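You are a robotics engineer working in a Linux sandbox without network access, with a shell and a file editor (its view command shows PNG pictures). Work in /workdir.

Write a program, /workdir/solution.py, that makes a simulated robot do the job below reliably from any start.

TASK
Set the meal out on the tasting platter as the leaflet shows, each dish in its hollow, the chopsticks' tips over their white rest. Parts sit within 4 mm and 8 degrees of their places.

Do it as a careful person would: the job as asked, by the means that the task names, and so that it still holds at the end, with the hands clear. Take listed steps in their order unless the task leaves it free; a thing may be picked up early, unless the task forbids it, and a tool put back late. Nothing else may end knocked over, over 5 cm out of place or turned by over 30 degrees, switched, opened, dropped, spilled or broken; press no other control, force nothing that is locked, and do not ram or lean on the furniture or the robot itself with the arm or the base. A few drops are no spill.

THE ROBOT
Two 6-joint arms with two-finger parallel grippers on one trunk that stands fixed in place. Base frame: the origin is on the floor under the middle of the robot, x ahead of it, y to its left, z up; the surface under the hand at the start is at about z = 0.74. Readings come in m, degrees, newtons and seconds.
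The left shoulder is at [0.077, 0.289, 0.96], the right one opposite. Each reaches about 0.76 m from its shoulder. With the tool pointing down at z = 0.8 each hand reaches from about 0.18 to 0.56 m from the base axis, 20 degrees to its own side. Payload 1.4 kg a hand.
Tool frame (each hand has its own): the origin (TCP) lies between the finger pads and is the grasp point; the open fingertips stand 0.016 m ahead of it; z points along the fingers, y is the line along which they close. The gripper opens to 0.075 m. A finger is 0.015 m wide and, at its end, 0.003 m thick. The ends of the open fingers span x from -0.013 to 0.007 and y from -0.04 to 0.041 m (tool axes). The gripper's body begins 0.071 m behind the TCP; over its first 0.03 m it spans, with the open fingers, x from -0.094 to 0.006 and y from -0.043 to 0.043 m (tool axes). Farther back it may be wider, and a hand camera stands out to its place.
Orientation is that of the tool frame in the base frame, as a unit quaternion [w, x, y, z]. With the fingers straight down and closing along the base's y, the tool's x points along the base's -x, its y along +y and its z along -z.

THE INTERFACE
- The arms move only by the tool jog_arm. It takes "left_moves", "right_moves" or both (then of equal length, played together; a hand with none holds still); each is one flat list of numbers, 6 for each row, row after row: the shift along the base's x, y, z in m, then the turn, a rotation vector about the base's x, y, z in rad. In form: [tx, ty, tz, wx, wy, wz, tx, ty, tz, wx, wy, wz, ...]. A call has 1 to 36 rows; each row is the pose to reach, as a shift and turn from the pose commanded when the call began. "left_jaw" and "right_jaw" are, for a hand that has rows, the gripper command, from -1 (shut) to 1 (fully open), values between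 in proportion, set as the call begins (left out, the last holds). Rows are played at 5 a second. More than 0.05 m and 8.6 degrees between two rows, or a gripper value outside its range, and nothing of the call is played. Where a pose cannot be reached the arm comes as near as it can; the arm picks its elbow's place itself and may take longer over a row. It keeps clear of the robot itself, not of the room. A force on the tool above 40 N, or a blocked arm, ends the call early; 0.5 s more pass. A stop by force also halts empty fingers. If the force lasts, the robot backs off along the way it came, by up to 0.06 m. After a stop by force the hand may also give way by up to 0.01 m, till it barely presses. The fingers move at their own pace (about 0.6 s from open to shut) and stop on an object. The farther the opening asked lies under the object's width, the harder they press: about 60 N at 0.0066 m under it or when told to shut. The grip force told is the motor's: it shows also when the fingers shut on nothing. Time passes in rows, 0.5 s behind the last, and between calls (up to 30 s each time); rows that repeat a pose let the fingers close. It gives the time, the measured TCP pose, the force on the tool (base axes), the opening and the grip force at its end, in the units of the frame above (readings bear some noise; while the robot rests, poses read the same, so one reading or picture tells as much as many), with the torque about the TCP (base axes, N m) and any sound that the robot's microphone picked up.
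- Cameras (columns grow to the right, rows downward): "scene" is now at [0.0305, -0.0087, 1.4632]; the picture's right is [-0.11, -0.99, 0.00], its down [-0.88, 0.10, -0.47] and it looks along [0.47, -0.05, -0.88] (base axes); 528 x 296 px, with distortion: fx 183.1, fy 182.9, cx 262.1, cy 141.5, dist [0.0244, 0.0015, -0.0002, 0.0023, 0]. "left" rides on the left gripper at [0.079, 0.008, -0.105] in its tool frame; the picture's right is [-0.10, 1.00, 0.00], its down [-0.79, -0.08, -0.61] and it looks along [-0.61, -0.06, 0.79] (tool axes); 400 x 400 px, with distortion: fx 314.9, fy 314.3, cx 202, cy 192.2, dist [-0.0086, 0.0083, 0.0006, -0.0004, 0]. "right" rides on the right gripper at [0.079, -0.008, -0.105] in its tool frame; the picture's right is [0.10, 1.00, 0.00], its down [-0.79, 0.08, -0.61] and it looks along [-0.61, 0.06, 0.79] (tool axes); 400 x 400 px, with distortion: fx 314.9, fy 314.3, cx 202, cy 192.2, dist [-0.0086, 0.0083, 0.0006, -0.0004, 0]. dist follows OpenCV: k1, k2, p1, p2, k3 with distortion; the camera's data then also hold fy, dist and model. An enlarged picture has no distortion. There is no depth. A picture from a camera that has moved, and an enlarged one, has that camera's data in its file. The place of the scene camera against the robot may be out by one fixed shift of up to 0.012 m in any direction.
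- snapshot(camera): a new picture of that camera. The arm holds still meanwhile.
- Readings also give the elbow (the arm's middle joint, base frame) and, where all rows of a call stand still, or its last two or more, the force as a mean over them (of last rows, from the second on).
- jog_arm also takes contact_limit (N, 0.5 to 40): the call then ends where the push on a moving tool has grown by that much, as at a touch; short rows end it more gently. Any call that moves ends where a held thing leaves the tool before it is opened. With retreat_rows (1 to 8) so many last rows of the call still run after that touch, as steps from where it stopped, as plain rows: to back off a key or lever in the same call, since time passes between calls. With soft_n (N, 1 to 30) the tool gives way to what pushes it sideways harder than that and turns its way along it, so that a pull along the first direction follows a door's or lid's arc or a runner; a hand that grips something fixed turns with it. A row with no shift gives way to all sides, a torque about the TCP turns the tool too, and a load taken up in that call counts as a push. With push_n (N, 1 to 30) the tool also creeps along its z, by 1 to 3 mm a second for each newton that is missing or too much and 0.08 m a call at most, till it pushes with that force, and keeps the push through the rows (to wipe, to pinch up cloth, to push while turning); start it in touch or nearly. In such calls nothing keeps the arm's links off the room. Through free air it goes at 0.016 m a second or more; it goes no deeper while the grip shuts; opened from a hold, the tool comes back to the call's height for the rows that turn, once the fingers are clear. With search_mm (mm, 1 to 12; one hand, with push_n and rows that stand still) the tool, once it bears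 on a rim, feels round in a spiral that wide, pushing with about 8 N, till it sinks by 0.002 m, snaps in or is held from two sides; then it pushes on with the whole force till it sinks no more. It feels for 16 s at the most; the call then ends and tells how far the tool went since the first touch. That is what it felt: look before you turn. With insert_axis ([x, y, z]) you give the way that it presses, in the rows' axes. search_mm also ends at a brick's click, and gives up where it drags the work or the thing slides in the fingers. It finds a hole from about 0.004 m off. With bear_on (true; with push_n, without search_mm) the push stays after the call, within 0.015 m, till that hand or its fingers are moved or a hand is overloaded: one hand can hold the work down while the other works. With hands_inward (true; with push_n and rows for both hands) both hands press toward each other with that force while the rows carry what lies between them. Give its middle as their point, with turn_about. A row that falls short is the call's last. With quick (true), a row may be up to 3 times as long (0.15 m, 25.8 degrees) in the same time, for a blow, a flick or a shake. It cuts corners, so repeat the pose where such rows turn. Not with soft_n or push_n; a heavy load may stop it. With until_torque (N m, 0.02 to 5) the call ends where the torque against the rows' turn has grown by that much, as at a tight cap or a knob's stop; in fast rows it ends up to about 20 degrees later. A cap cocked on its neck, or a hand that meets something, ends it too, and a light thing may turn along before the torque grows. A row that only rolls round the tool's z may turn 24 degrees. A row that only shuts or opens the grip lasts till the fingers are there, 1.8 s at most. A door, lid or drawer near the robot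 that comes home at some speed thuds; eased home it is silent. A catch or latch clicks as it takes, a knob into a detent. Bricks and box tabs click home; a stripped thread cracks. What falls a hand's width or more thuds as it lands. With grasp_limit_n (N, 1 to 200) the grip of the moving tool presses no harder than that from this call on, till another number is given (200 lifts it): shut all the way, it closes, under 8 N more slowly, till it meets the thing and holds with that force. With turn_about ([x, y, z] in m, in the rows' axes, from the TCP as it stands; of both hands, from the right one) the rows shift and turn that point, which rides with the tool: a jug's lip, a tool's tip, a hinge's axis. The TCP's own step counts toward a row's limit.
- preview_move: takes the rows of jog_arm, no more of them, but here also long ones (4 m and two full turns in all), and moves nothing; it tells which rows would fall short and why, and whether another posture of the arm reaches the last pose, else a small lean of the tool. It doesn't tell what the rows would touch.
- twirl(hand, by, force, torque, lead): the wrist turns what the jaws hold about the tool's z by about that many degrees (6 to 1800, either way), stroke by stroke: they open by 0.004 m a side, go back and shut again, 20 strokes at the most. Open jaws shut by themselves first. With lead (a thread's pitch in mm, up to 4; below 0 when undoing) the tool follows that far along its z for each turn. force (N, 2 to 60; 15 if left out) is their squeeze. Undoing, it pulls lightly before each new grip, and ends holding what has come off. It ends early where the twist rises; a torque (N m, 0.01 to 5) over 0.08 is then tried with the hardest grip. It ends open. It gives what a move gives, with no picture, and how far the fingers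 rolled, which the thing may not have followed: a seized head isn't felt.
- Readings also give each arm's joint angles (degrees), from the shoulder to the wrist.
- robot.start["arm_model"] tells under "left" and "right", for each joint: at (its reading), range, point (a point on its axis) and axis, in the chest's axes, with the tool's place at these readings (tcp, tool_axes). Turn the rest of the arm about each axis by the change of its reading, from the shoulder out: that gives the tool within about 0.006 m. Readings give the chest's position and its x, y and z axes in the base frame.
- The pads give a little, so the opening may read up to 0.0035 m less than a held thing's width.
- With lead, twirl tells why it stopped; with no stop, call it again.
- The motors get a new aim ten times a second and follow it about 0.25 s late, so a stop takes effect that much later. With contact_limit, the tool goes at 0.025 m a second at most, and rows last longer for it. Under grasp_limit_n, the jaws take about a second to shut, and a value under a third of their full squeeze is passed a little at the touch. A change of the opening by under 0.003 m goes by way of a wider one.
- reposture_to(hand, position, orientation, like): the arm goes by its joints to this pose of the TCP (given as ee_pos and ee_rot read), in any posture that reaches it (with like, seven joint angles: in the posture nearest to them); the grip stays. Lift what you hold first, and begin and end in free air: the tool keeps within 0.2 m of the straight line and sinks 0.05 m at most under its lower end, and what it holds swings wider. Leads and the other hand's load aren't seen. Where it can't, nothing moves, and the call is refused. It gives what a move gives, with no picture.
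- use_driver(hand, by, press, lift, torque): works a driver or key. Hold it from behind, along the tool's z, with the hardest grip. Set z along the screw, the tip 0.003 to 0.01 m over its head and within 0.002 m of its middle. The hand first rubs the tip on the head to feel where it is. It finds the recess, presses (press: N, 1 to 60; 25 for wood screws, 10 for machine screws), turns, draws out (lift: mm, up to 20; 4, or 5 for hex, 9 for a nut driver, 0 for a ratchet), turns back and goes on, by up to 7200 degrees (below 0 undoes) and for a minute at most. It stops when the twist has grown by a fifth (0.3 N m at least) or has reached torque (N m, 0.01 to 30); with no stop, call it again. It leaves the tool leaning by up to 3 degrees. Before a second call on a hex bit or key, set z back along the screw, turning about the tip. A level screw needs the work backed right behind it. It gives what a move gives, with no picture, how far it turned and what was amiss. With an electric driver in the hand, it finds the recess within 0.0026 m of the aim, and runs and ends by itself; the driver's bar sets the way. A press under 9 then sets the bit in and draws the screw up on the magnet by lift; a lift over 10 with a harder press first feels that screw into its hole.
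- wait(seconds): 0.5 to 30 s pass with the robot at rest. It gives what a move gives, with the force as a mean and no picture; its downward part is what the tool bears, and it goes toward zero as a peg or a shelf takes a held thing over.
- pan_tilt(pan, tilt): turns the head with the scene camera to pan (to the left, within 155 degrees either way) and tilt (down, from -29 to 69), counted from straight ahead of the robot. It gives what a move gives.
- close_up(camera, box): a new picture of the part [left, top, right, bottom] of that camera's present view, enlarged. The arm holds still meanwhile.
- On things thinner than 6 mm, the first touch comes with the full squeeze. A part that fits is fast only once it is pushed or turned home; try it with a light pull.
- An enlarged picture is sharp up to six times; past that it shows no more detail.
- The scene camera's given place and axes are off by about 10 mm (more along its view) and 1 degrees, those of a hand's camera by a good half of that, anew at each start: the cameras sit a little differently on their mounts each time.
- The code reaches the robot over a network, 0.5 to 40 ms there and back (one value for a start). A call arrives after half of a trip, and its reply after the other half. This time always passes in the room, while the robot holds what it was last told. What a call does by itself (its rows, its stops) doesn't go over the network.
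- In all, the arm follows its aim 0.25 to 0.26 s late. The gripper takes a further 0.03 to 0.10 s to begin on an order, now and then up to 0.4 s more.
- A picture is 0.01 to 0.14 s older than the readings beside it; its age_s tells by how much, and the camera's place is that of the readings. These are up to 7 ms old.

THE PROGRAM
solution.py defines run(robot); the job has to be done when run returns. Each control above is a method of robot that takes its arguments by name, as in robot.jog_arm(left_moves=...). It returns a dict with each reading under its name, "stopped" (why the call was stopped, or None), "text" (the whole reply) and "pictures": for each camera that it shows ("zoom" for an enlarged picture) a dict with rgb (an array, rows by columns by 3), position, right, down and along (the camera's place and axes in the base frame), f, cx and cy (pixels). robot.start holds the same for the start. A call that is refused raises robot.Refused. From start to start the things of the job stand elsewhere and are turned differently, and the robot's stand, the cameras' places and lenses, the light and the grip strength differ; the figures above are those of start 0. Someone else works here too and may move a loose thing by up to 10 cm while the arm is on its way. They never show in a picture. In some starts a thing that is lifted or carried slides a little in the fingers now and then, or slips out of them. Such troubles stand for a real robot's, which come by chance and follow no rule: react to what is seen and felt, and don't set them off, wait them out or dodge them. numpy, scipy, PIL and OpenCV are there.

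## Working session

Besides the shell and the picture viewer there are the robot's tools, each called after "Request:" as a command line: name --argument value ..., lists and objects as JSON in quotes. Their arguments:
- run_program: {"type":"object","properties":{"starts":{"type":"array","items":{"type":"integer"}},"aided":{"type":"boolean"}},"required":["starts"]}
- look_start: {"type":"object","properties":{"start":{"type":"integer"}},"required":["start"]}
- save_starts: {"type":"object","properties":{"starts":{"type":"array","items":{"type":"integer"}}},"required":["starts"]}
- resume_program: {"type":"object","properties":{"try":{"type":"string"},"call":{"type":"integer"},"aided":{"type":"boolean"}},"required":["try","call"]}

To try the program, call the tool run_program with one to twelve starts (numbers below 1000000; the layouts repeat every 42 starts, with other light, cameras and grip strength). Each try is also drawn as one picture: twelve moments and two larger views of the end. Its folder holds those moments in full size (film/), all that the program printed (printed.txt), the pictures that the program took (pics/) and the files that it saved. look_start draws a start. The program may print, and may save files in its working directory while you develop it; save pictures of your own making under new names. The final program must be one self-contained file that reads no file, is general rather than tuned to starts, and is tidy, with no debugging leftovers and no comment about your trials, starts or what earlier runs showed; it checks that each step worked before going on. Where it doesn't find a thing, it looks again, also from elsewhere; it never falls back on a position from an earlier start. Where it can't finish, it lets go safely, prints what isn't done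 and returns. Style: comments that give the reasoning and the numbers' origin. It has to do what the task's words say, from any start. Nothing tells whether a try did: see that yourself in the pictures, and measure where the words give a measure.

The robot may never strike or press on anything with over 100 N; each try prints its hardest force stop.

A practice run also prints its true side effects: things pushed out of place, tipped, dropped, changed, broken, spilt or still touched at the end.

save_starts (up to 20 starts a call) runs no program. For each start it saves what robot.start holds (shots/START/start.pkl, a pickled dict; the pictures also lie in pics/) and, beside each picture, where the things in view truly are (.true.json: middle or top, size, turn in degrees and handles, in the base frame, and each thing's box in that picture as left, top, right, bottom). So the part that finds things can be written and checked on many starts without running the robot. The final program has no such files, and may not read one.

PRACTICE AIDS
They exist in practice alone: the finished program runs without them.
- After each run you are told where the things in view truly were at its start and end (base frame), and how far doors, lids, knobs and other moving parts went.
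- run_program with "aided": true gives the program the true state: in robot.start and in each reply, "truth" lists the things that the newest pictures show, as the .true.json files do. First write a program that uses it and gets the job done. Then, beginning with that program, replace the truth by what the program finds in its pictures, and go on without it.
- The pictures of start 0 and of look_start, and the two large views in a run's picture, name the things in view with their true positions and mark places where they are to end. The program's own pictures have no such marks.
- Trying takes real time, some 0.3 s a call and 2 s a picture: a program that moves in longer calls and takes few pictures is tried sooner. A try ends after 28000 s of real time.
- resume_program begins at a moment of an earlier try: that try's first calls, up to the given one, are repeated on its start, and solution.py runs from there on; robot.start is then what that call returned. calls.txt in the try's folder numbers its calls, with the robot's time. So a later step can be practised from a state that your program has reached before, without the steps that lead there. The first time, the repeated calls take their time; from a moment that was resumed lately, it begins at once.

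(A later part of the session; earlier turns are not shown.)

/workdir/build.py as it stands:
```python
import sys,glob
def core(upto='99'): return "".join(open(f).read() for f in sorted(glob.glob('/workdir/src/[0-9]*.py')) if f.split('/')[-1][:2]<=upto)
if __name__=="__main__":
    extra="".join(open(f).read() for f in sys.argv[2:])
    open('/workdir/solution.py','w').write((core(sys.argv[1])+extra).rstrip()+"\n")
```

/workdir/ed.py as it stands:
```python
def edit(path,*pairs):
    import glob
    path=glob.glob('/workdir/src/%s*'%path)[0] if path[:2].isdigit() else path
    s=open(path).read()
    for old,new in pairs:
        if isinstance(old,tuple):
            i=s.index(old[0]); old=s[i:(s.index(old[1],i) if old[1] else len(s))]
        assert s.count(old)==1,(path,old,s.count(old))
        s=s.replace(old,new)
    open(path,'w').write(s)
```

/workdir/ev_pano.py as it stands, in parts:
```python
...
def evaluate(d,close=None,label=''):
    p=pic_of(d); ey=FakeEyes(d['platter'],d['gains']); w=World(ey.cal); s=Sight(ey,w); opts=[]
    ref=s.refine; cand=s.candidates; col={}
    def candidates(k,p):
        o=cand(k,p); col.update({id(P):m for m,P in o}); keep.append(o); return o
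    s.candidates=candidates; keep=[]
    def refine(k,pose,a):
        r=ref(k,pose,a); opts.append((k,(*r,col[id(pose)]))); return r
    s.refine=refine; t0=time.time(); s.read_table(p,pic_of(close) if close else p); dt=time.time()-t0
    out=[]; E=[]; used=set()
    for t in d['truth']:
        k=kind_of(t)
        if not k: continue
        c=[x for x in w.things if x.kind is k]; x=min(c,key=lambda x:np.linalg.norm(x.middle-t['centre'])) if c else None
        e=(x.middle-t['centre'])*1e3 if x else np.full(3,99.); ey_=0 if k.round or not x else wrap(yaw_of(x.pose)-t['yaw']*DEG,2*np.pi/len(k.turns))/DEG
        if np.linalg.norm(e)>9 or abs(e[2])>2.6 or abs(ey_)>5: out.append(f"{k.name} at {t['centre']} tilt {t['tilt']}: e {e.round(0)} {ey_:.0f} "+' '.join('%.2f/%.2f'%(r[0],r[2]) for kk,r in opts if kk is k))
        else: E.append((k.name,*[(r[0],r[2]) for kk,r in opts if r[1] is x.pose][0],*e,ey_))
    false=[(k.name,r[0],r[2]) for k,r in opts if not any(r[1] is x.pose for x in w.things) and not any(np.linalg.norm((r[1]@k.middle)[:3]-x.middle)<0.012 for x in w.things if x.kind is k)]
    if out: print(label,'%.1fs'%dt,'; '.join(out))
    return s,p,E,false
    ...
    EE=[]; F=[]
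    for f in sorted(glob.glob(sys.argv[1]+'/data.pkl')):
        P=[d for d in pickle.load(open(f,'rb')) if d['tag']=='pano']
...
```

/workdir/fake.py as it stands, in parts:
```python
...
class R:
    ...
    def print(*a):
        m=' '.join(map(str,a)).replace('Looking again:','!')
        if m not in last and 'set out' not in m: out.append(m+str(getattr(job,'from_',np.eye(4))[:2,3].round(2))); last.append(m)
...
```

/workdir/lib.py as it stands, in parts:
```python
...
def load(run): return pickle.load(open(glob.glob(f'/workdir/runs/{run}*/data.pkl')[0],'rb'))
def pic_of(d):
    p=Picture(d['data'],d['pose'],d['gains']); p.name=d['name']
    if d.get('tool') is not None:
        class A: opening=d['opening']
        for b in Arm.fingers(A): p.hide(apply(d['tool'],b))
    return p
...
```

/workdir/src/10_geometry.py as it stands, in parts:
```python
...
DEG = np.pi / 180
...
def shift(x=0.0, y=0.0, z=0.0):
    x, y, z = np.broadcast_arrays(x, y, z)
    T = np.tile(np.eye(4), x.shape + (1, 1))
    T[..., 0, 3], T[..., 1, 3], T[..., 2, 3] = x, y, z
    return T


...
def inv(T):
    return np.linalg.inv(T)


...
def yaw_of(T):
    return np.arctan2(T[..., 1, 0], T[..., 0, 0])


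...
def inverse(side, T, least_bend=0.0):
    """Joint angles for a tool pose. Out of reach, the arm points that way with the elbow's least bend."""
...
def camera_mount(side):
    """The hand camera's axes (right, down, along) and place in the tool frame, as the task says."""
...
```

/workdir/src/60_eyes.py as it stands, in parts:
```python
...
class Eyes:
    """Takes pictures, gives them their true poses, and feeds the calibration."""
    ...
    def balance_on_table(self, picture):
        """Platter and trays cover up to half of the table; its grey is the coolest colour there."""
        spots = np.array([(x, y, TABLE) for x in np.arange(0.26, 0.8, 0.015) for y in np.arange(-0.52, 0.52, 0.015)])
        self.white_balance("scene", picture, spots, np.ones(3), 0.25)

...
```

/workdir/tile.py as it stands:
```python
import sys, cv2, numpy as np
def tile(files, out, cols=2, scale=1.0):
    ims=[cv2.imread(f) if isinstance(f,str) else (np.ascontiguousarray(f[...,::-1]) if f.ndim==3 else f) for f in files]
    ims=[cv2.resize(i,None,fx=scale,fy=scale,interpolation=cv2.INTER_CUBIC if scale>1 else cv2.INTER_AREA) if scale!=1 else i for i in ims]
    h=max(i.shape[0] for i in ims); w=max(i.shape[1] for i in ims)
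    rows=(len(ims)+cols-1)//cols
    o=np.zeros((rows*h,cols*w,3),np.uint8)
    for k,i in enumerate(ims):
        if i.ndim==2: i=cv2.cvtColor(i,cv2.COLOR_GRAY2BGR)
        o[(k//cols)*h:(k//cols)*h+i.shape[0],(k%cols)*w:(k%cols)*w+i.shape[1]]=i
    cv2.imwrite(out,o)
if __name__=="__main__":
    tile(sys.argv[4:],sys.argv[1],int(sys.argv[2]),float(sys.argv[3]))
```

```bash
cd /workdir; python3 - <<'E'
from ed import edit
edit('ev_pano.py',("    p=pic_of(d); ey=","    if 'g2' not in d:\n        p=pic_of(d); e=Eyes(None,None,None); e.balance_on_table(p); d['gains']=d['g2']=e.gains['scene']\n    p=pic_of(d); ey="),
("for f in sorted(glob.glob(sys.argv[1]+'/data.pkl')):","for f in sorted(f for a in sys.argv[1:] for f in glob.glob(a+'/data.pkl')):"))
E
export OMP_NUM_THREADS=1; (python3 ev_pano.py 'runs/019*' 'runs/018*' > /tmp/a.txt 2>&1 &  python3 ev_pano.py 'runs/020*' 'runs/016*'> /tmp/b.txt 2>&1; wait); cut -c1-260 /tmp/a.txt; cut -c1-260 /tmp/b.txt
```

```text
018_start0 0 12.0s cucumber sushi at [0.338, 0.206, 0.752] tilt 0: e [8. 6. 0.] 0 1.00/0.55 1.00/0.49; sesame sushi at [0.511, 0.247, 0.756] tilt 0: e [8. 6. 0.] 0 0.88/0.73 0.74/0.72 0.41/0.30 0.20/0.24; sesame sushi at [0.487, 0.157, 0.756] tilt 0: e [8. 6. 
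018_start1 0 11.8s nori sushi at [0.516, 0.338, 0.756] tilt 0: e [ -2. -23.   0.] 0 0.92/0.66 0.89/0.47; cucumber sushi at [0.464, 0.412, 0.756] tilt 0: e [ -1. -25.   0.] 0 0.98/0.52 0.95/0.51; sesame sushi at [0.614, 0.364, 0.752] tilt 0: e [ -2. -24.   1.] 
018_start1 1 12.6s nori sushi at [0.516, 0.338, 0.756] tilt 0: e [-14.  -7.   0.] 0 0.90/0.66 0.90/0.49; cucumber sushi at [0.464, 0.412, 0.756] tilt 0: e [-13.  -7.   0.] 0 0.92/0.54 0.97/0.49 0.34/0.17; sesame sushi at [0.614, 0.364, 0.752] tilt 0: e [-14.  
018_start8 0 11.1s nori sushi at [0.436, 0.44, 0.752] tilt 0: e [-12. -13.   1.] 0 0.93/0.58 0.90/0.58; cucumber sushi at [0.359, 0.435, 0.752] tilt 0: e [-12. -13.   0.] 0 1.00/0.52 0.98/0.38; sesame sushi at [0.435, 0.259, 0.756] tilt 0: e [-12. -12.   0.] 0
018_start8 1 9.1s nori sushi at [0.436, 0.44, 0.752] tilt 0: e [ 2. -9.  0.] 0 0.92/0.57 0.95/0.53; nori sushi at [0.565, 0.284, 0.752] tilt 0: e [ -0. -10.   0.] 0 0.92/0.57 0.95/0.53; summer roll at [0.476, -0.285, 0.762] tilt 0: e [-7. -6. -0.] -0 0.39/0.68
018_start9 0 10.7s nori sushi at [0.411, 0.185, 0.756] tilt 0: e [-10.   1.   0.] 0 0.87/0.68 0.75/0.59 0.20/0.15; cucumber sushi at [0.65, 0.195, 0.752] tilt 0: e [-11.   1.   0.] 0 1.00/0.53 1.00/0.47; sesame sushi at [0.342, 0.201, 0.752] tilt 0: e [-9.  1.
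018_start9 1 10.2s lasagne at [0.565, -0.351, 0.762] tilt 0: e [-7.  7. -0.] 2 0.99/0.39; sauce pot at [0.325, -0.368, 0.756] tilt 0: e [-7.  9.  1.] 0 0.88/0.77 0.23/0.34 0.33/0.30; summer roll at [0.68, -0.328, 0.758] tilt 0: e [-7.  6. -0.] 0 1.00/0.68 0.18
019_start10 0 10.8s sesame sushi at [0.226, 0.265, 0.752] tilt 0: e [5. 8. 1.] 0 0.73/0.72 0.89/0.62 0.34/0.45 0.38/0.22; sauce pot at [0.429, -0.315, 0.76] tilt 0: e [-0.  9.  1.] 0 0.90/0.79 0.36/0.32 0.19/0.32; chopstick at [0.223, 0.097, 0.761] tilt 0: e [
019_start15 0 12.7s nori sushi at [0.533, 0.252, 0.756] tilt 0: e [-12. -10.   0.] 0 0.92/0.63 0.84/0.62; cucumber sushi at [0.644, 0.193, 0.752] tilt 0: e [-12. -10.   0.] 0 1.00/0.55 1.00/0.51; sesame sushi at [0.609, 0.293, 0.752] tilt 0: e [-12. -10.   1.]
019_start15 1 13.2s nori sushi at [0.533, 0.252, 0.756] tilt 0: e [-11.  -0.   0.] 0 0.85/0.66 0.93/0.63; cucumber sushi at [0.644, 0.193, 0.752] tilt 0: e [-11.  -0.   0.] 0 1.00/0.53 0.98/0.52; sesame sushi at [0.609, 0.293, 0.752] tilt 0: e [-11.  -1.   1.]
019_start15 22 14.7s white rest at [0.548, -0.1, 0.77] tilt 0: e [-16.   2.   3.] 1 0.68/0.38 0.71/0.41 0.33/0.39 0.62/0.38
019_start2 0 7.7s nori sushi at [0.578, 0.252, 0.752] tilt 0: e [ 9. -9.  0.] 0 0.94/0.56 0.92/0.54; cucumber sushi at [0.351, 0.428, 0.752] tilt 0: e [11. -9.  1.] 0 0.98/0.41 0.93/0.38; sesame sushi at [0.482, 0.239, 0.756] tilt 0: e [11. -8.  0.] 0 0.85/0.6
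019_start3 0 11.5s nori sushi at [0.447, 0.479, 0.752] tilt 0: e [-13.  -0.   0.] 0 0.87/0.50 0.95/0.47; cucumber sushi at [0.291, 0.432, 0.752] tilt 0: e [-12.   0.   0.] 0 0.95/0.48 1.00/0.47; sesame sushi at [0.537, 0.439, 0.752] tilt 0: e [-14.  -1.   1.] 
019_start4 0 9.1s nori sushi at [0.709, 0.258, 0.752] tilt 0: e [ -6. -18.   0.] 0 0.97/0.46 0.92/0.44 0.27/0.15; cucumber sushi at [0.436, 0.152, 0.756] tilt 0: e [ -6. -12.   0.] 0 0.92/0.50 1.00/0.40 0.37/0.20; sesame sushi at [0.615, 0.357, 0.752] tilt 0: 
019_start5 0 10.8s nori sushi at [0.638, 0.314, 0.752] tilt 0: e [-15.   7.   0.] 0 0.92/0.64 0.97/0.51; cucumber sushi at [0.44, 0.43, 0.752] tilt 0: e [-15.   6.   0.] 0 1.00/0.52 1.00/0.44; sesame sushi at [0.599, 0.234, 0.752] tilt 0: e [-14.   7.   1.] 0 
019_start5 1 9.0s nori sushi at [0.638, 0.314, 0.752] tilt 0: e [-8. -5.  0.] 0 0.95/0.62 0.92/0.51 0.27/0.17; lasagne at [0.271, -0.4, 0.758] tilt 0: e [-11.  -1.  -0.] 1 0.98/0.46; sauce pot at [0.531, -0.349, 0.76] tilt 0: e [-12.  -2.   1.] 0 0.88/0.91 0.3
019_start6 1 12.9s sesame sushi at [0.379, 0.19, 0.756] tilt 0: e [3. 9. 0.] 0 0.74/0.71 0.36/0.68 0.86/0.59 0.29/0.42; nori sushi at [0.625, 0.323, 0.752] tilt 0: e [-1. 11.  0.] 0 0.97/0.53 0.98/0.25; cucumber sushi at [0.456, 0.248, 0.756] tilt 0: e [2. 9. 
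019_start6 14 12.7s nori sushi at [0.413, 0.086, 0.771] tilt 0: e [8. 9. 0.] 0 0.88/0.41 0.88/0.58 0.92/0.58 0.88/0.41; cucumber sushi at [0.271, 0.387, 0.752] tilt 0: e [6. 7. 0.] 0 0.90/0.49 0.98/0.53 0.91/0.49; sesame sushi at [0.456, 0.388, 0.752] tilt 0: 
019_start6 27 13.4s nori sushi at [0.413, 0.086, 0.771] tilt 0: e [8. 9. 0.] 0 0.79/0.40 0.85/0.55 0.86/0.55 0.90/0.40; cucumber sushi at [0.4, -0.184, 0.771] tilt 0: e [10. 11.  1.] 0 0.86/0.51 0.95/0.49 0.88/0.51 0.92/0.49; sesame sushi at [0.408, -0.022, 0.
019_start7 0 10.2s nori sushi at [0.459, 0.174, 0.756] tilt 0: e [-20.   1.   0.] 0 0.85/0.65 0.88/0.45 0.31/0.20; cucumber sushi at [0.427, 0.343, 0.752] tilt 0: e [-18.   1.   0.] 0 1.00/0.50 1.00/0.48; sesame sushi at [0.498, 0.372, 0.752] tilt 0: e [-18.  
019_start7 1 7.7s nori sushi at [0.459, 0.174, 0.756] tilt 0: e [-11.  -2.   0.] 0 0.80/0.68 0.90/0.48 0.37/0.18 0.31/0.15; cucumber sushi at [0.427, 0.343, 0.752] tilt 0: e [-10.  -2.   0.] 0 0.98/0.50 0.98/0.48; sesame sushi at [0.498, 0.372, 0.752] tilt 0: 
019_start7 13 8.7s sauce pot at [0.554, -0.073, 0.787] tilt 75: e [99. 99. 99.] 0 0.37/0.19 0.54/0.71 0.24/0.36 0.12/0.31
019_start7 26 9.5s sauce pot at [0.554, -0.073, 0.787] tilt 75: e [99. 99. 99.] 0 0.37/0.19 0.53/0.71 0.16/0.30 0.20/0.29
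nori sushi      64 share [0.73 0.84 0.91] col [0.22 0.42 0.55] mean [-0.9 -0.   0.5  0. ] sd [3.5 3.  0.  0. ] false
cucumber sushi  65 share [0.81 0.85 0.95] col [0.21 0.41 0.49] mean [-0.8 -0.6  0.5  0. ] sd [3.5 3.  0.  0. ] false
sesame sushi    64 share [0.71 0.75 0.86] col [0.53 0.58 0.69] mean [-0.8 -0.4  0.5  0. ] sd [3.6 2.9 0.  0. ] false 0.52/0.30 0.51/0.29
lasagne         31 share [0.9  0.94 0.97] col [0.26 0.48 0.55] mean [-0.8  0.4 -0.   1.4] sd [3.9 2.4 0.  0.7] false
sauce pot       28 share [0.8  0.85 0.89] col [0.76 0.81 0.9 ] mean [-1.8  0.3  0.5  0. ] sd [3.8 1.6 0.  0. ] false 0.53/0.71 0.54/0.71
cookie          30 share [0.89 0.9  0.95] col [0.61 0.86 0.9 ] mean [-1.6  1.5  0.   0. ] sd [3.5 2.  0.  0. ] false 0.51/0.23 0.55/0.22
summer roll     30 share [0.78 0.83 0.99] col [0.65 0.66 0.68] mean [-1.3  0.6 -0.1 -0.3] sd [3.5 2.3 0.2 0.6] false 0.53/0.70
white rest      31 share [0.65 0.7  0.95] col [0.33 0.45 0.6 ] mean [-0.5  0.6 -0.  -0. ] sd [4.4 1.9 0.  0.5] false 0.53/0.57 0.68/0.56 0.60/0.50
chopstick       64 share [0.83 0.97 1.  ] col [0.27 0.57 0.65] mean [-0.8  0.9 -0.1  0.2] sd [3.7 2.1 0.1 0.4] false 0.53/0.27
020_start11 0 11.2s nori sushi at [0.677, 0.316, 0.752] tilt 0: e [12. -5.  0.] 0 0.94/0.51 0.89/0.47; cucumber sushi at [0.444, 0.517, 0.752] tilt 0: e [18. -2.  0.] 0 0.92/0.48 0.98/0.34 0.36/0.14; sesame sushi at [0.541, 0.503, 0.752] tilt 0: e [17. -3.  0.
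020_start11 1 12.4s nori sushi at [0.677, 0.316, 0.752] tilt 0: e [11. -3.  0.] 0 0.88/0.47 0.89/0.45; cucumber sushi at [0.444, 0.517, 0.752] tilt 0: e [14. -2.  0.] 0 0.95/0.50 0.98/0.33 0.31/0.14; sesame sushi at [0.541, 0.503, 0.752] tilt 0: e [13. -2.  0.
020_start11 17 13.9s nori sushi at [0.455, 0.2, 0.771] tilt 0: e [10. -2.  1.] 0 0.90/0.48 0.97/0.64 0.97/0.64 0.90/0.48 0.57/0.17; sesame sushi at [0.454, 0.092, 0.771] tilt 0: e [11. -1.  1.] 0 0.83/0.62 0.84/0.67 0.86/0.62 0.43/0.36 0.25/0.23; sesame sushi 
020_start11 34 14.2s nori sushi at [0.455, 0.2, 0.771] tilt 0: e [10. -2.  1.] 0 0.88/0.49 0.97/0.65 0.97/0.65 0.86/0.49 0.55/0.16; sesame sushi at [0.454, 0.092, 0.771] tilt 0: e [10. -1.  1.] 0 0.93/0.64 0.83/0.67 0.93/0.64 0.44/0.35 0.25/0.22; sesame sushi 
020_start12 0 11.9s nori sushi at [0.426, 0.449, 0.756] tilt 0: e [14.  2.  0.] 0 0.87/0.62 0.97/0.52 0.32/0.15; cucumber sushi at [0.633, 0.505, 0.752] tilt 0: e [13.  3.  0.] 0 0.97/0.57 0.98/0.44; sesame sushi at [0.484, 0.354, 0.756] tilt 0: e [14.  3.  1.
020_start13 0 10.7s nori sushi at [0.605, 0.445, 0.752] tilt 0: e [-21.  -3.   0.] 0 0.86/0.65 0.86/0.54; cucumber sushi at [0.307, 0.409, 0.752] tilt 0: e [-19.  -4.   1.] 0 1.00/0.56 1.00/0.41; sesame sushi at [0.328, 0.228, 0.752] tilt 0: e [-17.  -2.   0.]
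020_start13 1 9.9s nori sushi at [0.605, 0.445, 0.752] tilt 0: e [-14.   4.   0.] 0 0.81/0.60 0.84/0.52; cucumber sushi at [0.307, 0.409, 0.752] tilt 0: e [-12.   1.   1.] 0 0.98/0.55 1.00/0.43; sesame sushi at [0.328, 0.228, 0.752] tilt 0: e [-9.  3.  0.] 0 0
020_start13 10 10.7s nori sushi at [0.519, -0.001, 0.78] tilt 72: e [  1. 161.  -8.] 0 0.95/0.45 0.95/0.45 0.39/0.39
020_start14 6 11.6s nori sushi at [0.54, 0.23, 0.756] tilt 0: e [-11.  -0.   0.] 0 0.92/0.57 0.98/0.51 0.26/0.23 0.35/0.15; sesame sushi at [0.664, 0.214, 0.752] tilt 0: e [-10.   1.   0.] 0 0.80/0.78 0.88/0.70 0.31/0.36 0.82/0.21; sesame sushi at [0.395, 0.26
020_start14 11 12.0s sesame sushi at [0.664, 0.214, 0.752] tilt 0: e [-10.   2.   0.] 0 0.79/0.77 0.86/0.70 0.30/0.36 0.39/0.20; sesame sushi at [0.395, 0.262, 0.756] tilt 0: e [-10.   0.   1.] 0 0.79/0.77 0.86/0.70 0.30/0.36 0.39/0.20; lasagne at [0.568, 0.09
020_start16 0 10.6s nori sushi at [0.571, 0.247, 0.752] tilt 0: e [13.  6.  0.] 0 0.90/0.53 0.94/0.53 0.49/0.18; cucumber sushi at [0.385, 0.273, 0.756] tilt 0: e [14.  9.  0.] 0 0.97/0.52 0.86/0.47; sesame sushi at [0.562, 0.451, 0.752] tilt 0: e [16.  5.  0.
020_start16 1 11.0s cucumber sushi at [0.385, 0.273, 0.756] tilt 0: e [9. 1. 0.] 0 0.98/0.53 0.93/0.47; sesame sushi at [0.232, 0.251, 0.752] tilt 0: e [10.  2.  1.] 0 0.86/0.71 0.96/0.57 0.44/0.50 0.34/0.34; nori sushi at [0.265, 0.365, 0.752] tilt 0: e [9. 1
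020_start17 0 11.4s nori sushi at [0.613, 0.344, 0.752] tilt 0: e [  4. -26.   0.] 0 0.88/0.53 0.93/0.53; cucumber sushi at [0.289, 0.115, 0.752] tilt 0: e [  1. -16.   0.] 0 0.93/0.53 0.98/0.42; sesame sushi at [0.288, 0.267, 0.752] tilt 0: e [  5. -17.   0.]
020_start17 1 12.5s nori sushi at [0.613, 0.344, 0.752] tilt 0: e [  1. -10.   0.] 0 0.85/0.53 0.89/0.50; summer roll at [0.718, -0.317, 0.758] tilt 0: e [-5. -9. -0.] -2 0.42/0.69 1.00/0.68 0.01/0.59
020_start17 2 11.3s sesame sushi at [0.288, 0.267, 0.752] tilt 0: e [ 9. -4.  0.] 0 0.87/0.70 0.89/0.68 0.40/0.45 0.33/0.28; nori sushi at [0.359, 0.384, 0.752] tilt 0: e [ 8. -5.  0.] 0 0.85/0.53 0.93/0.50
020_start17 4 10.4s nori sushi at [0.613, 0.344, 0.752] tilt 0: e [ 7. -6.  0.] 0 0.85/0.53 0.93/0.51; sesame sushi at [0.288, 0.267, 0.752] tilt 0: e [ 9. -4.  0.] 0 0.89/0.70 0.88/0.68 0.39/0.37 0.26/0.28; nori sushi at [0.359, 0.384, 0.752] tilt 0: e [ 8. -
020_start18 0 11.9s sesame sushi at [0.601, 0.473, 0.752] tilt 0: e [-1. -9.  0.] 0 0.84/0.72 0.85/0.71 0.34/0.57 0.39/0.32; cucumber sushi at [0.613, 0.387, 0.752] tilt 0: e [-3. -9.  1.] 0 0.98/0.48 1.00/0.36; lasagne at [0.436, -0.45, 0.758] tilt 0: e [-10.
020_start18 16 12.9s chopstick at [0.25, 0.089, 0.743] tilt 90: e [-2. -4. 18.] -0 1.00/0.70 0.83/0.51 0.34/0.34 0.25/0.25
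020_start19 0 11.5s sauce pot at [0.386, -0.245, 0.76] tilt 0: e [-10.   1.   1.] 0 0.88/0.90 0.31/0.32 0.30/0.30; summer roll at [0.54, -0.286, 0.758] tilt 0: e [-9. -1. -0.] -0 0.38/0.69 1.00/0.64 0.37/0.55
020_start19 1 11.8s nori sushi at [0.31, 0.563, 0.752] tilt 0: e [12. -3.  0.] 0 0.90/0.64 0.92/0.49 0.93/0.18; cucumber sushi at [0.601, 0.447, 0.752] tilt 0: e [10. -5.  0.] 0 0.85/0.57 0.97/0.38; sesame sushi at [0.317, 0.352, 0.756] tilt 0: e [11. -2.  0.]
nori sushi      36 share [0.85 0.86 0.93] col [0.38 0.45 0.54] mean [ 0.6 -2.   0.5  0. ] sd [4.  3.5 0.  0. ] false 1.00/0.19 0.93/0.18 1.00/0.17
cucumber sushi  44 share [0.79 0.89 0.98] col [0.25 0.39 0.48] mean [ 1.  -2.   0.5  0. ] sd [4.8 3.1 0.3 0. ] false
sesame sushi    36 share [0.73 0.81 0.88] col [0.48 0.59 0.7 ] mean [ 1.6 -1.9  0.5  0. ] sd [3.7 3.6 0.  0. ] false 0.55/0.28
lasagne         22 share [0.81 0.95 0.98] col [0.5  0.51 0.56] mean [ 1.9 -0.6 -0.1  1.4] sd [4.1 3.6 0.2 0.7] false
sauce pot       22 share [0.82 0.86 0.89] col [0.79 0.84 0.92] mean [ 2.  -0.7  0.5  0. ] sd [3.9 3.3 0.  0. ] false
cookie          23 share [0.91 0.94 0.97] col [0.69 0.86 0.9 ] mean [ 1.9 -0.   0.   0. ] sd [4.1 3.3 0.  0. ] false
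summer roll     20 share [0.88 0.89 1.  ] col [0.64 0.64 0.66] mean [ 1.6 -0.3 -0.2 -0.5] sd [3.4 3.7 0.6 0.6] false 0.52/0.67 0.53/0.66
white rest      24 share [0.7  0.83 0.96] col [0.48 0.6  0.65] mean [ 0.7  0.2  0.  -0.1] sd [4.6 3.  0.  0.6] false 0.53/0.54 0.77/0.50 0.61/0.46
chopstick       45 share [0.92 0.98 1.  ] col [0.3  0.57 0.67] mean [ 0.2 -0.2 -0.1 -0. ] sd [4.8 3.  0.1 0.6] false 0.65/0.23
```

```bash
cd /workdir; cat show.sh; tail -32 runs/020_start14/log.txt | cut -c1-200; sed -n 170,198p runs/020_start14/calls.txt | cut -c1-150
```

```text
# usage: show.sh RUN [grep]   one line per move
for d in runs/$1*; do echo "== $d"; sed -E 's/^[0-9]+ (---|!!)/\n&/; s/^[0-9]+ +(loc|held|down|=>)/\1/; s/ sushi//g; s/\b0\././g' $d/log.txt | cut -c1-170 | tr '\n' '|' | sed 's/||/\n/g; s/  */ /g' | grep -E "${2:-.}"; done
308 !! INJECT cucumber sushi [44.0 -5.3 79.5]
311  back_off open 21.60 [46.0 -11.9 84.9]
312 !! Looking again: injected slip
321 Traceback (most recent call last):
  File "solution.py", line 1956, in run
    try: job.run()
         ~~~~~~~^^
  File "solution.py", line 1856, in run
    self.work()
    ~~~~~~~~~^^
  File "solution.py", line 1847, in work
    self.survey()
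    ~~~~~~~~~~~^^
  File "solution.py", line 1683, in survey
    self.sight.survey()
    ~~~~~~~~~~~~~~~~~^^
  File "solution.py", line 1334, in survey
    self.read_table(self.eyes.panorama(), close_up)
    ~~~~~~~~~~~~~~~^^^^^^^^^^^^^^^^^^^^^^^^^^^^^^^^
  File "solution.py", line 1901, in <lambda>
    old=getattr(cls,name); setattr(cls,name,lambda s,*a,**k:f(old,s,*a,**k))
                                                            ~^^^^^^^^^^^^^^
  File "solution.py", line 1982, in _
    G['told']=G['drops']; k=G['dropped'].kind; note('!! LANDED',*[str((t['centre'],t['tilt'])) for t in T if kind_of(t) is k])
                            ^^^^^^^^^^^^^^^^^
AttributeError: 'NoneType' object has no attribute 'kind'

CALL 176 stopped in row 19 (right hand): the force on the tool passed its limit at 40 N (the readings are from after the stop); the commanded pose is now the measured on
CALL 177 stopped in row 5 (right hand): the force on the tool passed its limit at 40 N (the readings are from after the stop); the commanded pose is now the measured one
CALL 178 stopped in row 2 (right hand): the force on the tool changed by as much as was asked; the commanded pose now lies on the row's line, as far along as the tool go
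CALL 180 stopped in row 6 (right hand): the force on the tool passed its limit at 40 N (the readings are from after the stop); the commanded pose is now the measured one
CALL 195 stopped in row 1 (right hand): the force on the tool passed its limit at 40 N (the readings are from after the stop); the commanded pose is now the measured one
170 318.3 s jog_arm
171 319.4 s jog_arm
172 321.4 s jog_arm
173 323.1 s jog_arm
174 323.1 s snapshot
175 326.5 s jog_arm
176 330.9 s jog_arm
177 332.4 s jog_arm
178 333.3 s jog_arm
179 334.6 s jog_arm
180 336.2 s jog_arm
181 341.3 s jog_arm
182 341.3 s close_up
183 341.9 s snapshot
184 342.2 s close_up
185 342.5 s close_up
186 342.8 s close_up
187 343.1 s close_up
188 343.4 s close_up
189 343.8 s close_up
190 359.2 s jog_arm
191 365.6 s jog_arm
192 365.6 s snapshot
193 366.9 s jog_arm
194 366.9 s snapshot
195 367.8 s jog_arm
196 374.2 s jog_arm
197 374.2 s close_up
198 374.7 s snapshot
```

```bash
cd /workdir; awk '$1>140 && $1<235' runs/020_start14/log.txt | cut -c1-200; python3 - <<'E'
from lib import *
D=load('020_start14')
print([(i,d['tag'],d['call']) for i,d in enumerate(D) if 165<d['call']<200])
E
```

```text
144  held 0.88 0.88 d [-0.9 0.2 -0.5] e [1.5 -0.3 -0.4] 0 
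147  held 0.86 0.88 d [-0.9 0.2 -0.5] e [-0.3 -0.4 -0.8] 2 
150  held 0.88 0.88 d [-0.9 0.2 -0.6] e [0.3 0.4 -0.4] 1 
152  down [0.6 0.8 0.0] F 0.80 tilt 10
163   => seen [-0.5 1.1 -0.0] 0d true [-0.1 -0.3 0.0] tilt 0
163 --- summer roll [49.5 -33.9] 1.15 right tilt 0
166  loc 0.96 [0.6 0.9 0.2]
168  loc 0.96 [2.6 0.3 0.5]
174  held 0.90 0.93 d [0.6 0.3 -0.1] e [2.0 -2.2 0.9] 1 
176  back_off open 41.80 [58.1 -8.0 80.3]
180 !! Looking again: the right arm was stopped: stopped in row 6 (right hand): the force on the tool passed its limit at 40 N (the readings are from after the stop); the commanded pose is now the mea
189 --- summer roll [56.0 -7.4] 1.67 right tilt 12
192  loc 0.62 [-2.0 -3.3 3.8]
194 astray
194  loc 0.12 [-2.0 -3.3 3.8]
194  back_off open 61.80 [56.1 -9.4 83.1]
195 !! Looking again: the right arm was stopped: stopped in row 1 (right hand): the force on the tool passed its limit at 40 N (the readings are from after the stop); the commanded pose is now the mea
204 --- summer roll [56.1 -7.4] 1.69 right tilt 12
207  loc 0.96 [0.2 -0.1 0.0]
209  loc 0.99 [1.1 0.2 -0.5]
215  held 0.35 0.67 d [2.3 -1.3 -8.9] e [-1.6 0.7 18.5] 26 SLID
217  held 0.59 0.81 d [-4.3 -0.5 8.0] e [-0.6 -0.2 1.6] 2 SLID
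220  held 0.79 0.83 d [-0.0 -0.2 0.1] e [-2.2 -1.6 1.6] 2 
223  held 0.79 0.88 d [0.0 -0.2 0.1] e [-1.1 -0.9 1.8] 2 
226  held 0.85 0.87 d [0.0 -0.1 0.1] e [-1.1 -0.7 2.1] 2 
229  down [-0.5 -1.4 0.6] F 3.70 tilt 11
[(29, 'locate', 166), (30, 'locate', 168), (31, 'held', 174), (32, 'pano', 189), (33, 'close', 189), (34, 'locate', 192), (35, 'locate', 194)]
```

```bash
cd /workdir; ls runs/020_start14/ runs/020_start14/film; python3 - <<'E'
from lib import *
D=load('020_start14')
for t in D[32]['truth']: print(t['name'],t['centre'],t.get('size'),t['yaw'],t['tilt'])
print(D[32]['platter'][:3,3],yaw_of(D[32]['platter'])/DEG)
for i in (31,34,35): print(D[i]['tool'].round(3))
ims=[np.uint8(np.clip(D[i]['data']['rgb']*1.2,0,255)) for i in (31,34,35)]
p=D[32]['data']['rgb']; p=cv2.resize(p,(1200,int(p.shape[0]*1200/p.shape[1])))
cv2.imwrite('my/a.png',np.vstack([np.hstack(ims),p])[...,::-1])
E
grep CALL runs/020_start14/log.txt | head -1; cat runs/020_start14/printed.txt | head -30 | cut -c1-250
```

```text
runs/020_start14/:
calls.txt
data.pkl
film
film.png
log.txt
pics
printed.txt
solution.py

runs/020_start14/film:
00_0s.png
01_10s.png
02_59s.png
03_100s.png
04_136s.png
05_167s.png
06_230s.png
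07_286s.png
08_342s.png
09_424s.png
10_519s.png
11_596s.png
tasting platter [0.503, -0.035, 0.76] [0.37, 0.25, 0.041] -90.0 0
nori sushi piece [0.54, 0.23, 0.756] [0.038, 0.038, 0.025] 135.0 0
cucumber sushi piece [0.292, 0.136, 0.752] [0.038, 0.038, 0.025] -57.0 0
sesame sushi piece [0.664, 0.214, 0.752] [0.038, 0.038, 0.025] 123.0 0
sesame sushi piece [0.395, 0.262, 0.756] [0.038, 0.038, 0.025] 172.0 0
nori sushi piece [0.445, 0.401, 0.752] [0.038, 0.038, 0.025] 99.0 0
cucumber sushi piece [0.302, 0.223, 0.752] [0.038, 0.038, 0.025] 24.0 0
lasagne square [0.568, 0.09, 0.777] [0.054, 0.054, 0.036] 179.0 0
peanut sauce pot [0.57, 0.013, 0.774] [0.055, 0.055, 0.033] -179.0 0
mint summer roll [0.57, -0.075, 0.777] [0.092, 0.042, 0.036] -94.0 0
small cookie sandwich [0.569, -0.168, 0.776] [0.057, 0.057, 0.034] -84.0 0
chopstick rest [0.301, -0.19, 0.751] [0.016, 0.052, 0.022] 24.0 0
red chopstick [0.319, -0.011, 0.761] [0.21, 0.006, 0.006] -94.0 0
red chopstick [0.343, -0.013, 0.761] [0.21, 0.006, 0.006] -94.0 0
sushi tray [0.45, 0.26, 0.745] [0.16, 0.23, 0.011] -90.0 0
takeaway tray [0.448, -0.378, 0.745] [0.19, 0.23, 0.011] -100.0 0
[ 0.49 -0.03  0.74] -89.97807191978518
[[-0.98  0.18 -0.06  0.51]
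 [ 0.18  0.98  0.   -0.35]
 [ 0.06 -0.01 -1.    0.79]
 [ 0.    0.    0.    1.  ]]
[[-0.06 -0.99  0.07  0.55]
 [-0.99  0.07  0.15 -0.11]
 [-0.15 -0.06 -0.99  0.85]
 [ 0.    0.    0.    1.  ]]
[[-0.07 -1.    0.06  0.56]
 [-0.98  0.07  0.17 -0.09]
 [-0.17 -0.04 -0.98  0.83]
 [ 0.    0.    0.    1.  ]]
CALL 176 stopped in row 19 (right hand): the force on the tool passed its limit at 40 N (the readings are from after the stop); the commanded pose is now the measured on
               ~^^^^^^^^^^^^^^
  File "solution.py", line 1982, in _
    G['told']=G['drops']; k=G['dropped'].kind; note('!! LANDED',*[str((t['centre'],t['tilt'])) for t in T if kind_of(t) is k])
                            ^^^^^^^^^^^^^^^^^
AttributeError: 'NoneType' object has no attribute 'kind'
```

View /workdir/my/a.png

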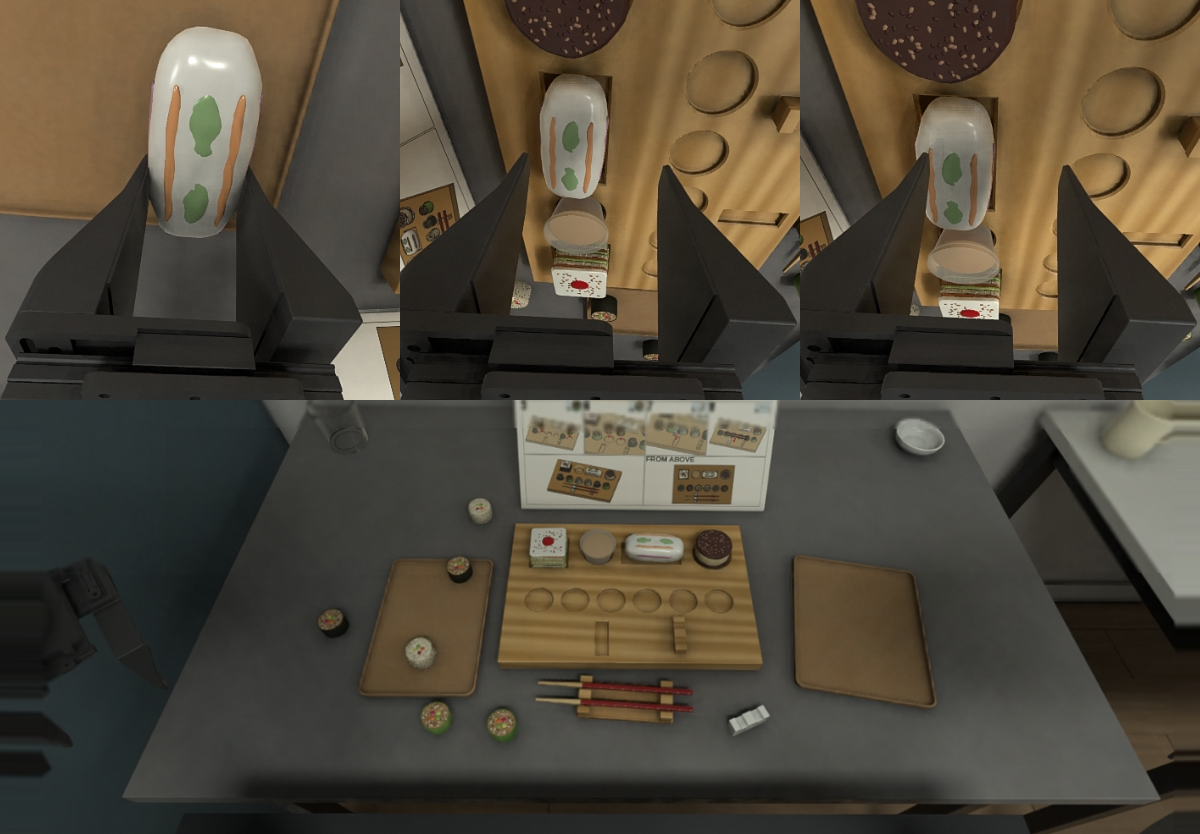

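```bash
cd /workdir; cat > solution.py <<'E'
def run(robot):
    print(robot.start['text'][:900])
    robot.close_up(camera='scene',box=[190,20,370,150])
E
```

```text
(no output)
```

Request:
resume_program --try "020_start14" --call 194 --aided true

```text
start 14: the program ran to its end; ended at 363 s after 1 calls; force stops 1, the hardest at 40 N; side effects: none; picture: runs/021_start14/film.png
truly, at the start (base frame, m): tasting platter middle [0.503, -0.035, 0.76], turned -90.0 degrees; nori sushi piece middle [0.54, 0.23, 0.756], turned 135.0 degrees; cucumber sushi piece middle [0.292, 0.136, 0.752], turned -57.0 degrees; sesame sushi piece middle [0.664, 0.214, 0.752], turned 123.0 degrees; sesame sushi piece middle [0.395, 0.262, 0.756], turned 172.0 degrees; nori sushi piece middle [0.445, 0.401, 0.752], turned 99.0 degrees; cucumber sushi piece middle [0.302, 0.223, 0.752], turned 24.0 degrees; lasagne square middle [0.37, -0.405, 0.762], turned 93.0 degrees; peanut sauce pot middle [0.471, -0.42, 0.76], turned 137.0 degrees; mint summer roll middle [0.503, -0.342, 0.762], turned -10.0 degrees; small cookie sandwich middle [0.392, -0.322, 0.761], turned -100.0 degrees; chopstick rest middle [0.301, -0.19, 0.751], turned 24.0 degrees; red chopstick middle [0.319, -0.011, 0.761], turned -94.0 degrees; red chopstick middle [0.343, -0.013, 0.761], turned -94.0 degrees; chopstick holder middle [0.33, -0.027, 0.751], turned -94.0 degrees; sushi tray middle [0.45, 0.26, 0.745], turned -90.0 degrees
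truly, at the end (base frame, m): tasting platter middle [0.503, -0.035, 0.76], turned -90.0 degrees; nori sushi piece middle [0.54, 0.23, 0.756], turned 135.0 degrees; cucumber sushi piece middle [0.292, 0.136, 0.752], turned -57.0 degrees; sesame sushi piece middle [0.664, 0.214, 0.752], turned 123.0 degrees; sesame sushi piece middle [0.395, 0.262, 0.756], turned 172.0 degrees; nori sushi piece middle [0.445, 0.401, 0.752], turned 99.0 degrees; cucumber sushi piece middle [0.302, 0.223, 0.752], turned 24.0 degrees; lasagne square middle [0.567, 0.09, 0.777], turned 180.0 degrees; peanut sauce pot middle [0.571, 0.014, 0.774], turned -179.0 degrees; mint summer roll middle [0.577, -0.071, 0.779], turned -91.0 degrees; small cookie sandwich middle [0.569, -0.167, 0.776], turned -84.0 degrees; chopstick rest middle [0.301, -0.19, 0.751], turned 24.0 degrees; red chopstick middle [0.319, -0.011, 0.761], turned -94.0 degrees; red chopstick middle [0.343, -0.013, 0.761], turned -94.0 degrees; sushi tray middle [0.45, 0.26, 0.745], turned -90.0 degrees; takeaway tray middle [0.448, -0.378, 0.745], turned -100.0 degrees
taken
```

View /workdir/runs/021_start14/film.png

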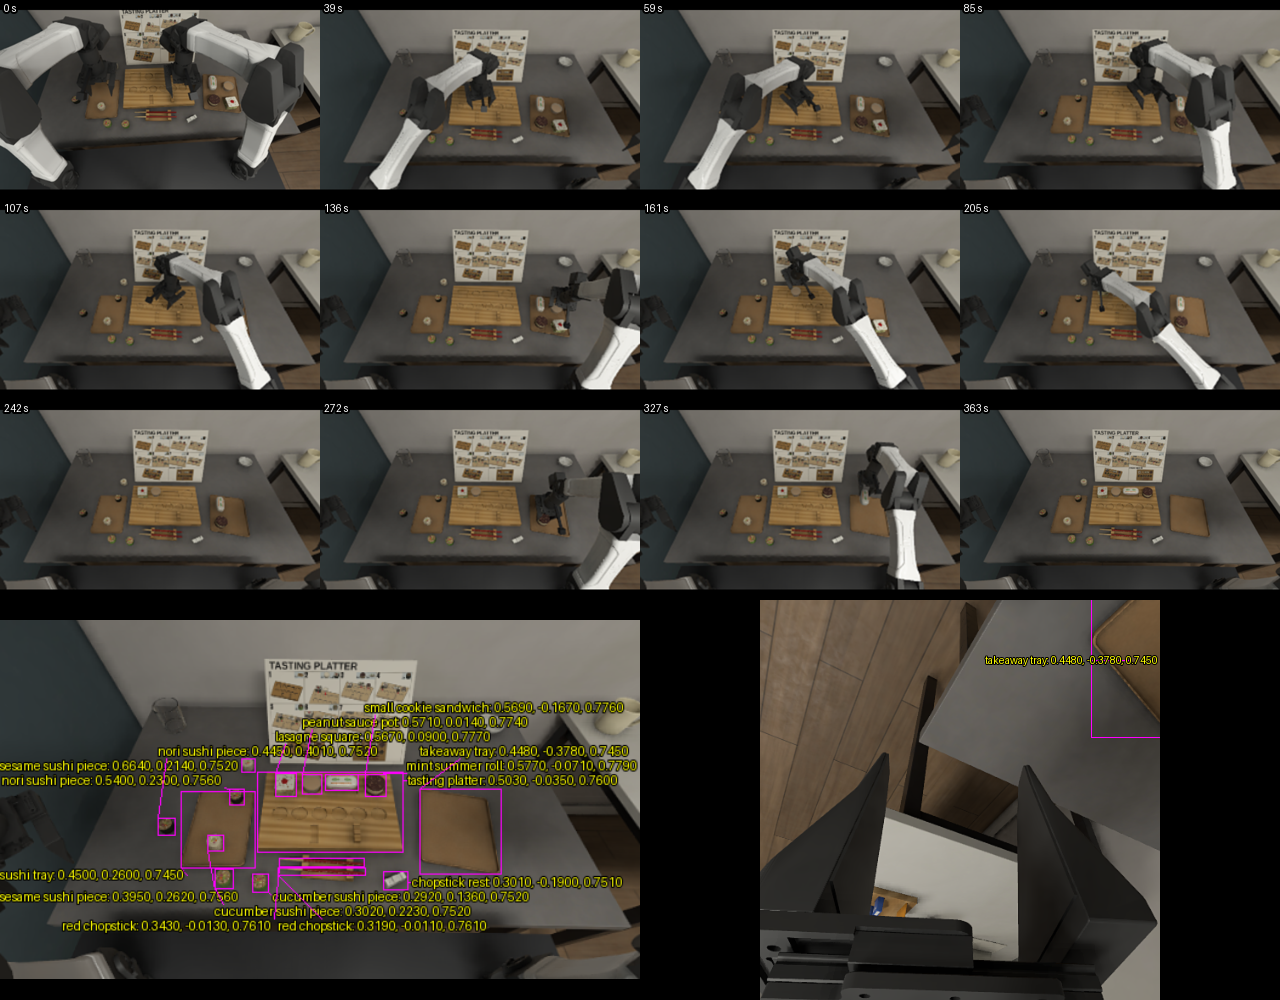

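```bash
cd /workdir; cat runs/021_start14/printed.txt; ls runs/021_start14/pics runs/021_start14/film| tail -20
```

```text
taken
runs/021_start14/film:
00_0s.png
01_39s.png
02_59s.png
03_85s.png
04_107s.png
05_136s.png
06_161s.png
07_205s.png
08_242s.png
09_272s.png
10_327s.png
11_363s.png

runs/021_start14/pics:
225_right.json
225_right.png
226_zoom.json
226_zoom.png
```

Request:
resume_program --try "020_start14" --call 176

```text
start 14: the program ran to its end; ended at 331 s after 1 calls; force stops 0; side effects: pl roll is still touched; picture: runs/022_start14/film.png
truly, at the start (base frame, m): tasting platter middle [0.503, -0.035, 0.76], turned -90.0 degrees; nori sushi piece middle [0.54, 0.23, 0.756], turned 135.0 degrees; cucumber sushi piece middle [0.292, 0.136, 0.752], turned -57.0 degrees; sesame sushi piece middle [0.664, 0.214, 0.752], turned 123.0 degrees; sesame sushi piece middle [0.395, 0.262, 0.756], turned 172.0 degrees; nori sushi piece middle [0.445, 0.401, 0.752], turned 99.0 degrees; cucumber sushi piece middle [0.302, 0.223, 0.752], turned 24.0 degrees; lasagne square middle [0.37, -0.405, 0.762], turned 93.0 degrees; peanut sauce pot middle [0.471, -0.42, 0.76], turned 137.0 degrees; mint summer roll middle [0.503, -0.342, 0.762], turned -10.0 degrees; small cookie sandwich middle [0.392, -0.322, 0.761], turned -100.0 degrees; chopstick rest middle [0.301, -0.19, 0.751], turned 24.0 degrees; red chopstick middle [0.319, -0.011, 0.761], turned -94.0 degrees; red chopstick middle [0.343, -0.013, 0.761], turned -94.0 degrees; chopstick holder middle [0.33, -0.027, 0.751], turned -94.0 degrees; sushi tray middle [0.45, 0.26, 0.745], turned -90.0 degrees
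truly, at the end (base frame, m): tasting platter middle [0.503, -0.035, 0.76], turned -90.0 degrees; nori sushi piece middle [0.54, 0.23, 0.756], turned 135.0 degrees; cucumber sushi piece middle [0.292, 0.136, 0.752], turned -57.0 degrees; sesame sushi piece middle [0.664, 0.214, 0.752], turned 123.0 degrees; sesame sushi piece middle [0.395, 0.262, 0.756], turned 172.0 degrees; nori sushi piece middle [0.445, 0.401, 0.752], turned 99.0 degrees; cucumber sushi piece middle [0.302, 0.223, 0.752], turned 24.0 degrees; lasagne square middle [0.567, 0.09, 0.777], turned 180.0 degrees; peanut sauce pot middle [0.571, 0.014, 0.774], turned -179.0 degrees; mint summer roll middle [0.576, -0.072, 0.819], turned -90.0 degrees; small cookie sandwich middle [0.569, -0.167, 0.776], turned -84.0 degrees; chopstick rest middle [0.301, -0.19, 0.751], turned 24.0 degrees; red chopstick middle [0.319, -0.011, 0.761], turned -94.0 degrees; red chopstick middle [0.343, -0.013, 0.761], turned -94.0 degrees; leaflet middle [0.773, -0.064, 0.873], turned -90.0 degrees; chopstick holder middle [0.33, -0.027, 0.751], turned -94.0 degrees
t: 331.0
left_ee_pos: [0.2192, 0.4394, 1.0099]
left_ee_rot: [0.09, -0.365, 0.926, 0.02]
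left_force: [0.0, -0.4, 0.0]
left_torque: [0.02, 0.02, 0.04]
left_opening: 0.0751
left_grip_force: 0.0
left_joint angles: [-42.6, -12.8, 0.0, 108.2, 74.1, 88.4, 0.6]
left_elbow: [0.0305, 0.2721, 1.219]
right_ee_pos: [0.5871, -0.0715, 0.8375]
right_ee_rot: [0.034, 0.703, 0.707, 0.077]
right_force: [-12.9, -4.1, -5.3]
right_torque: [0.27, -0.7, 0.06]
right_opening: 0.042
right_grip_force: 12.4
right_joint angles: [19.2, 69.3, 0.0, 30.2, 70.9, 89.6, 108.9]
right_elbow: [0.3145, -0.2129, 1.0526]
right joints allow a turn about the tool's z of: [0.0, 0.0]
chest position: [0.0002, -0.0001, 0.9601]
chest axes: [[1.0, 0.0, 0.0], [0.0, 1.0, 0.0], [0.0, 0.0, 1.0]]
head pan, tilt: [0.1, 55.0]
```

```bash
cd /workdir; ls runs/022_start14/pics; python3 - <<'E'
from lib import *
import json
D=load('020_start14')
for i in (34,35):
    q=inverse('right',D[i]['tool']); print(q/DEG)
for f in sorted(glob.glob('runs/020_start14/pics/*right.json'))[-12:]:
    print(f, json.load(open(f)).get('position'))
E
cp runs/022_start14/pics/*zoom.png my/a.png
```

```text
206_zoom.json
206_zoom.png
[ 24.05  68.05  26.91  77.8   -5.98 -61.62]
[ 24.01  77.3   13.76  82.01  -7.71 -61.53]
runs/020_start14/pics/218_right.json [0.5439, -0.193, 0.9487]
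runs/020_start14/pics/220_right.json [0.5594, -0.186, 0.9217]
runs/020_start14/pics/234_right.json [0.55, -0.1927, 0.9458]
runs/020_start14/pics/236_right.json [0.5594, -0.1823, 0.9092]
runs/020_start14/pics/242_right.json [0.5663, -0.1819, 0.9169]
runs/020_start14/pics/244_right.json [0.5533, -0.1546, 0.9053]
runs/020_start14/pics/247_right.json [0.551, -0.164, 0.9232]
runs/020_start14/pics/250_right.json [0.5504, -0.163, 0.9251]
runs/020_start14/pics/254_right.json [0.5472, -0.1635, 0.916]
runs/020_start14/pics/330_right.json [0.1998, 0.1188, 0.9477]
runs/020_start14/pics/332_right.json [0.2001, 0.1208, 0.8994]
runs/020_start14/pics/338_right.json [0.2017, 0.12, 0.8938]
```

View /workdir/my/a.png

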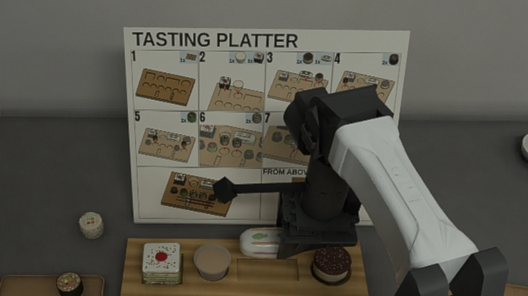

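```bash
cd /workdir; python3 - <<'E'
from lib import *
import json
for n in (218,220,234,236,242,244,247,250,254):
    d=json.load(open(f'runs/020_start14/pics/{n}_right.json'))
    T=shift(*d['position']); T[:3,:3]=Rotation.from_matrix(np.c_[d['right'],d['down'],d['along']]).as_matrix()
    tool=T@inv(camera_mount('right')); print(n,tool[:3,3]*100,inverse('right',tool)/DEG)
D=load('020_start14')
for i in range(34,42): print(i,D[i]['tag'],D[i]['call'],D[i]['tool'] is not None and D[i]['tool'][:3,3]*100)
E
```

```text
218 [55.63 -9.33 86.36] [ 24.42  60.69  39.27  66.71  -7.28 -60.85]
220 [56.97 -8.47 83.83] [ 24.16  73.37  19.88  74.2   -8.91 -60.81]
234 [56.05 -9.13 86.25] [ 24.29  59.25  42.49  63.52  -8.03 -63.27]
236 [56.84 -8.16 82.49] [ 24.97  65.56  38.79  61.51  -7.72 -63.17]
242 [57.66 -8.12 83.28] [ 24.73  68.7   30.95  65.57  -7.48 -63.3 ]
244 [57.22 -6.65 80.94] [ 29.14  69.96  34.93  60.05   2.53 -60.09]
247 [57.1  -7.26 83.06] [ 28.22  63.81  42.26  57.13   1.   -60.86]
250 [56.97 -7.16 83.23] [ 28.43  62.96  43.58  56.5    1.09 -61.41]
254 [56.47 -7.32 82.19] [ 28.55  63.27  45.14  55.92   1.15 -61.32]
34 locate 192 [ 54.73 -10.58  85.29]
35 locate 194 [56.14 -9.41 83.07]
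36 pano 204 False
37 close 204 False
38 locate 207 [ 55.17 -10.41  85.39]
39 locate 209 [55.89 -9.47 81.59]
40 held 215 [56.72 -9.15 82.39]
41 held 217 [56.65 -7.97 80.23]
```

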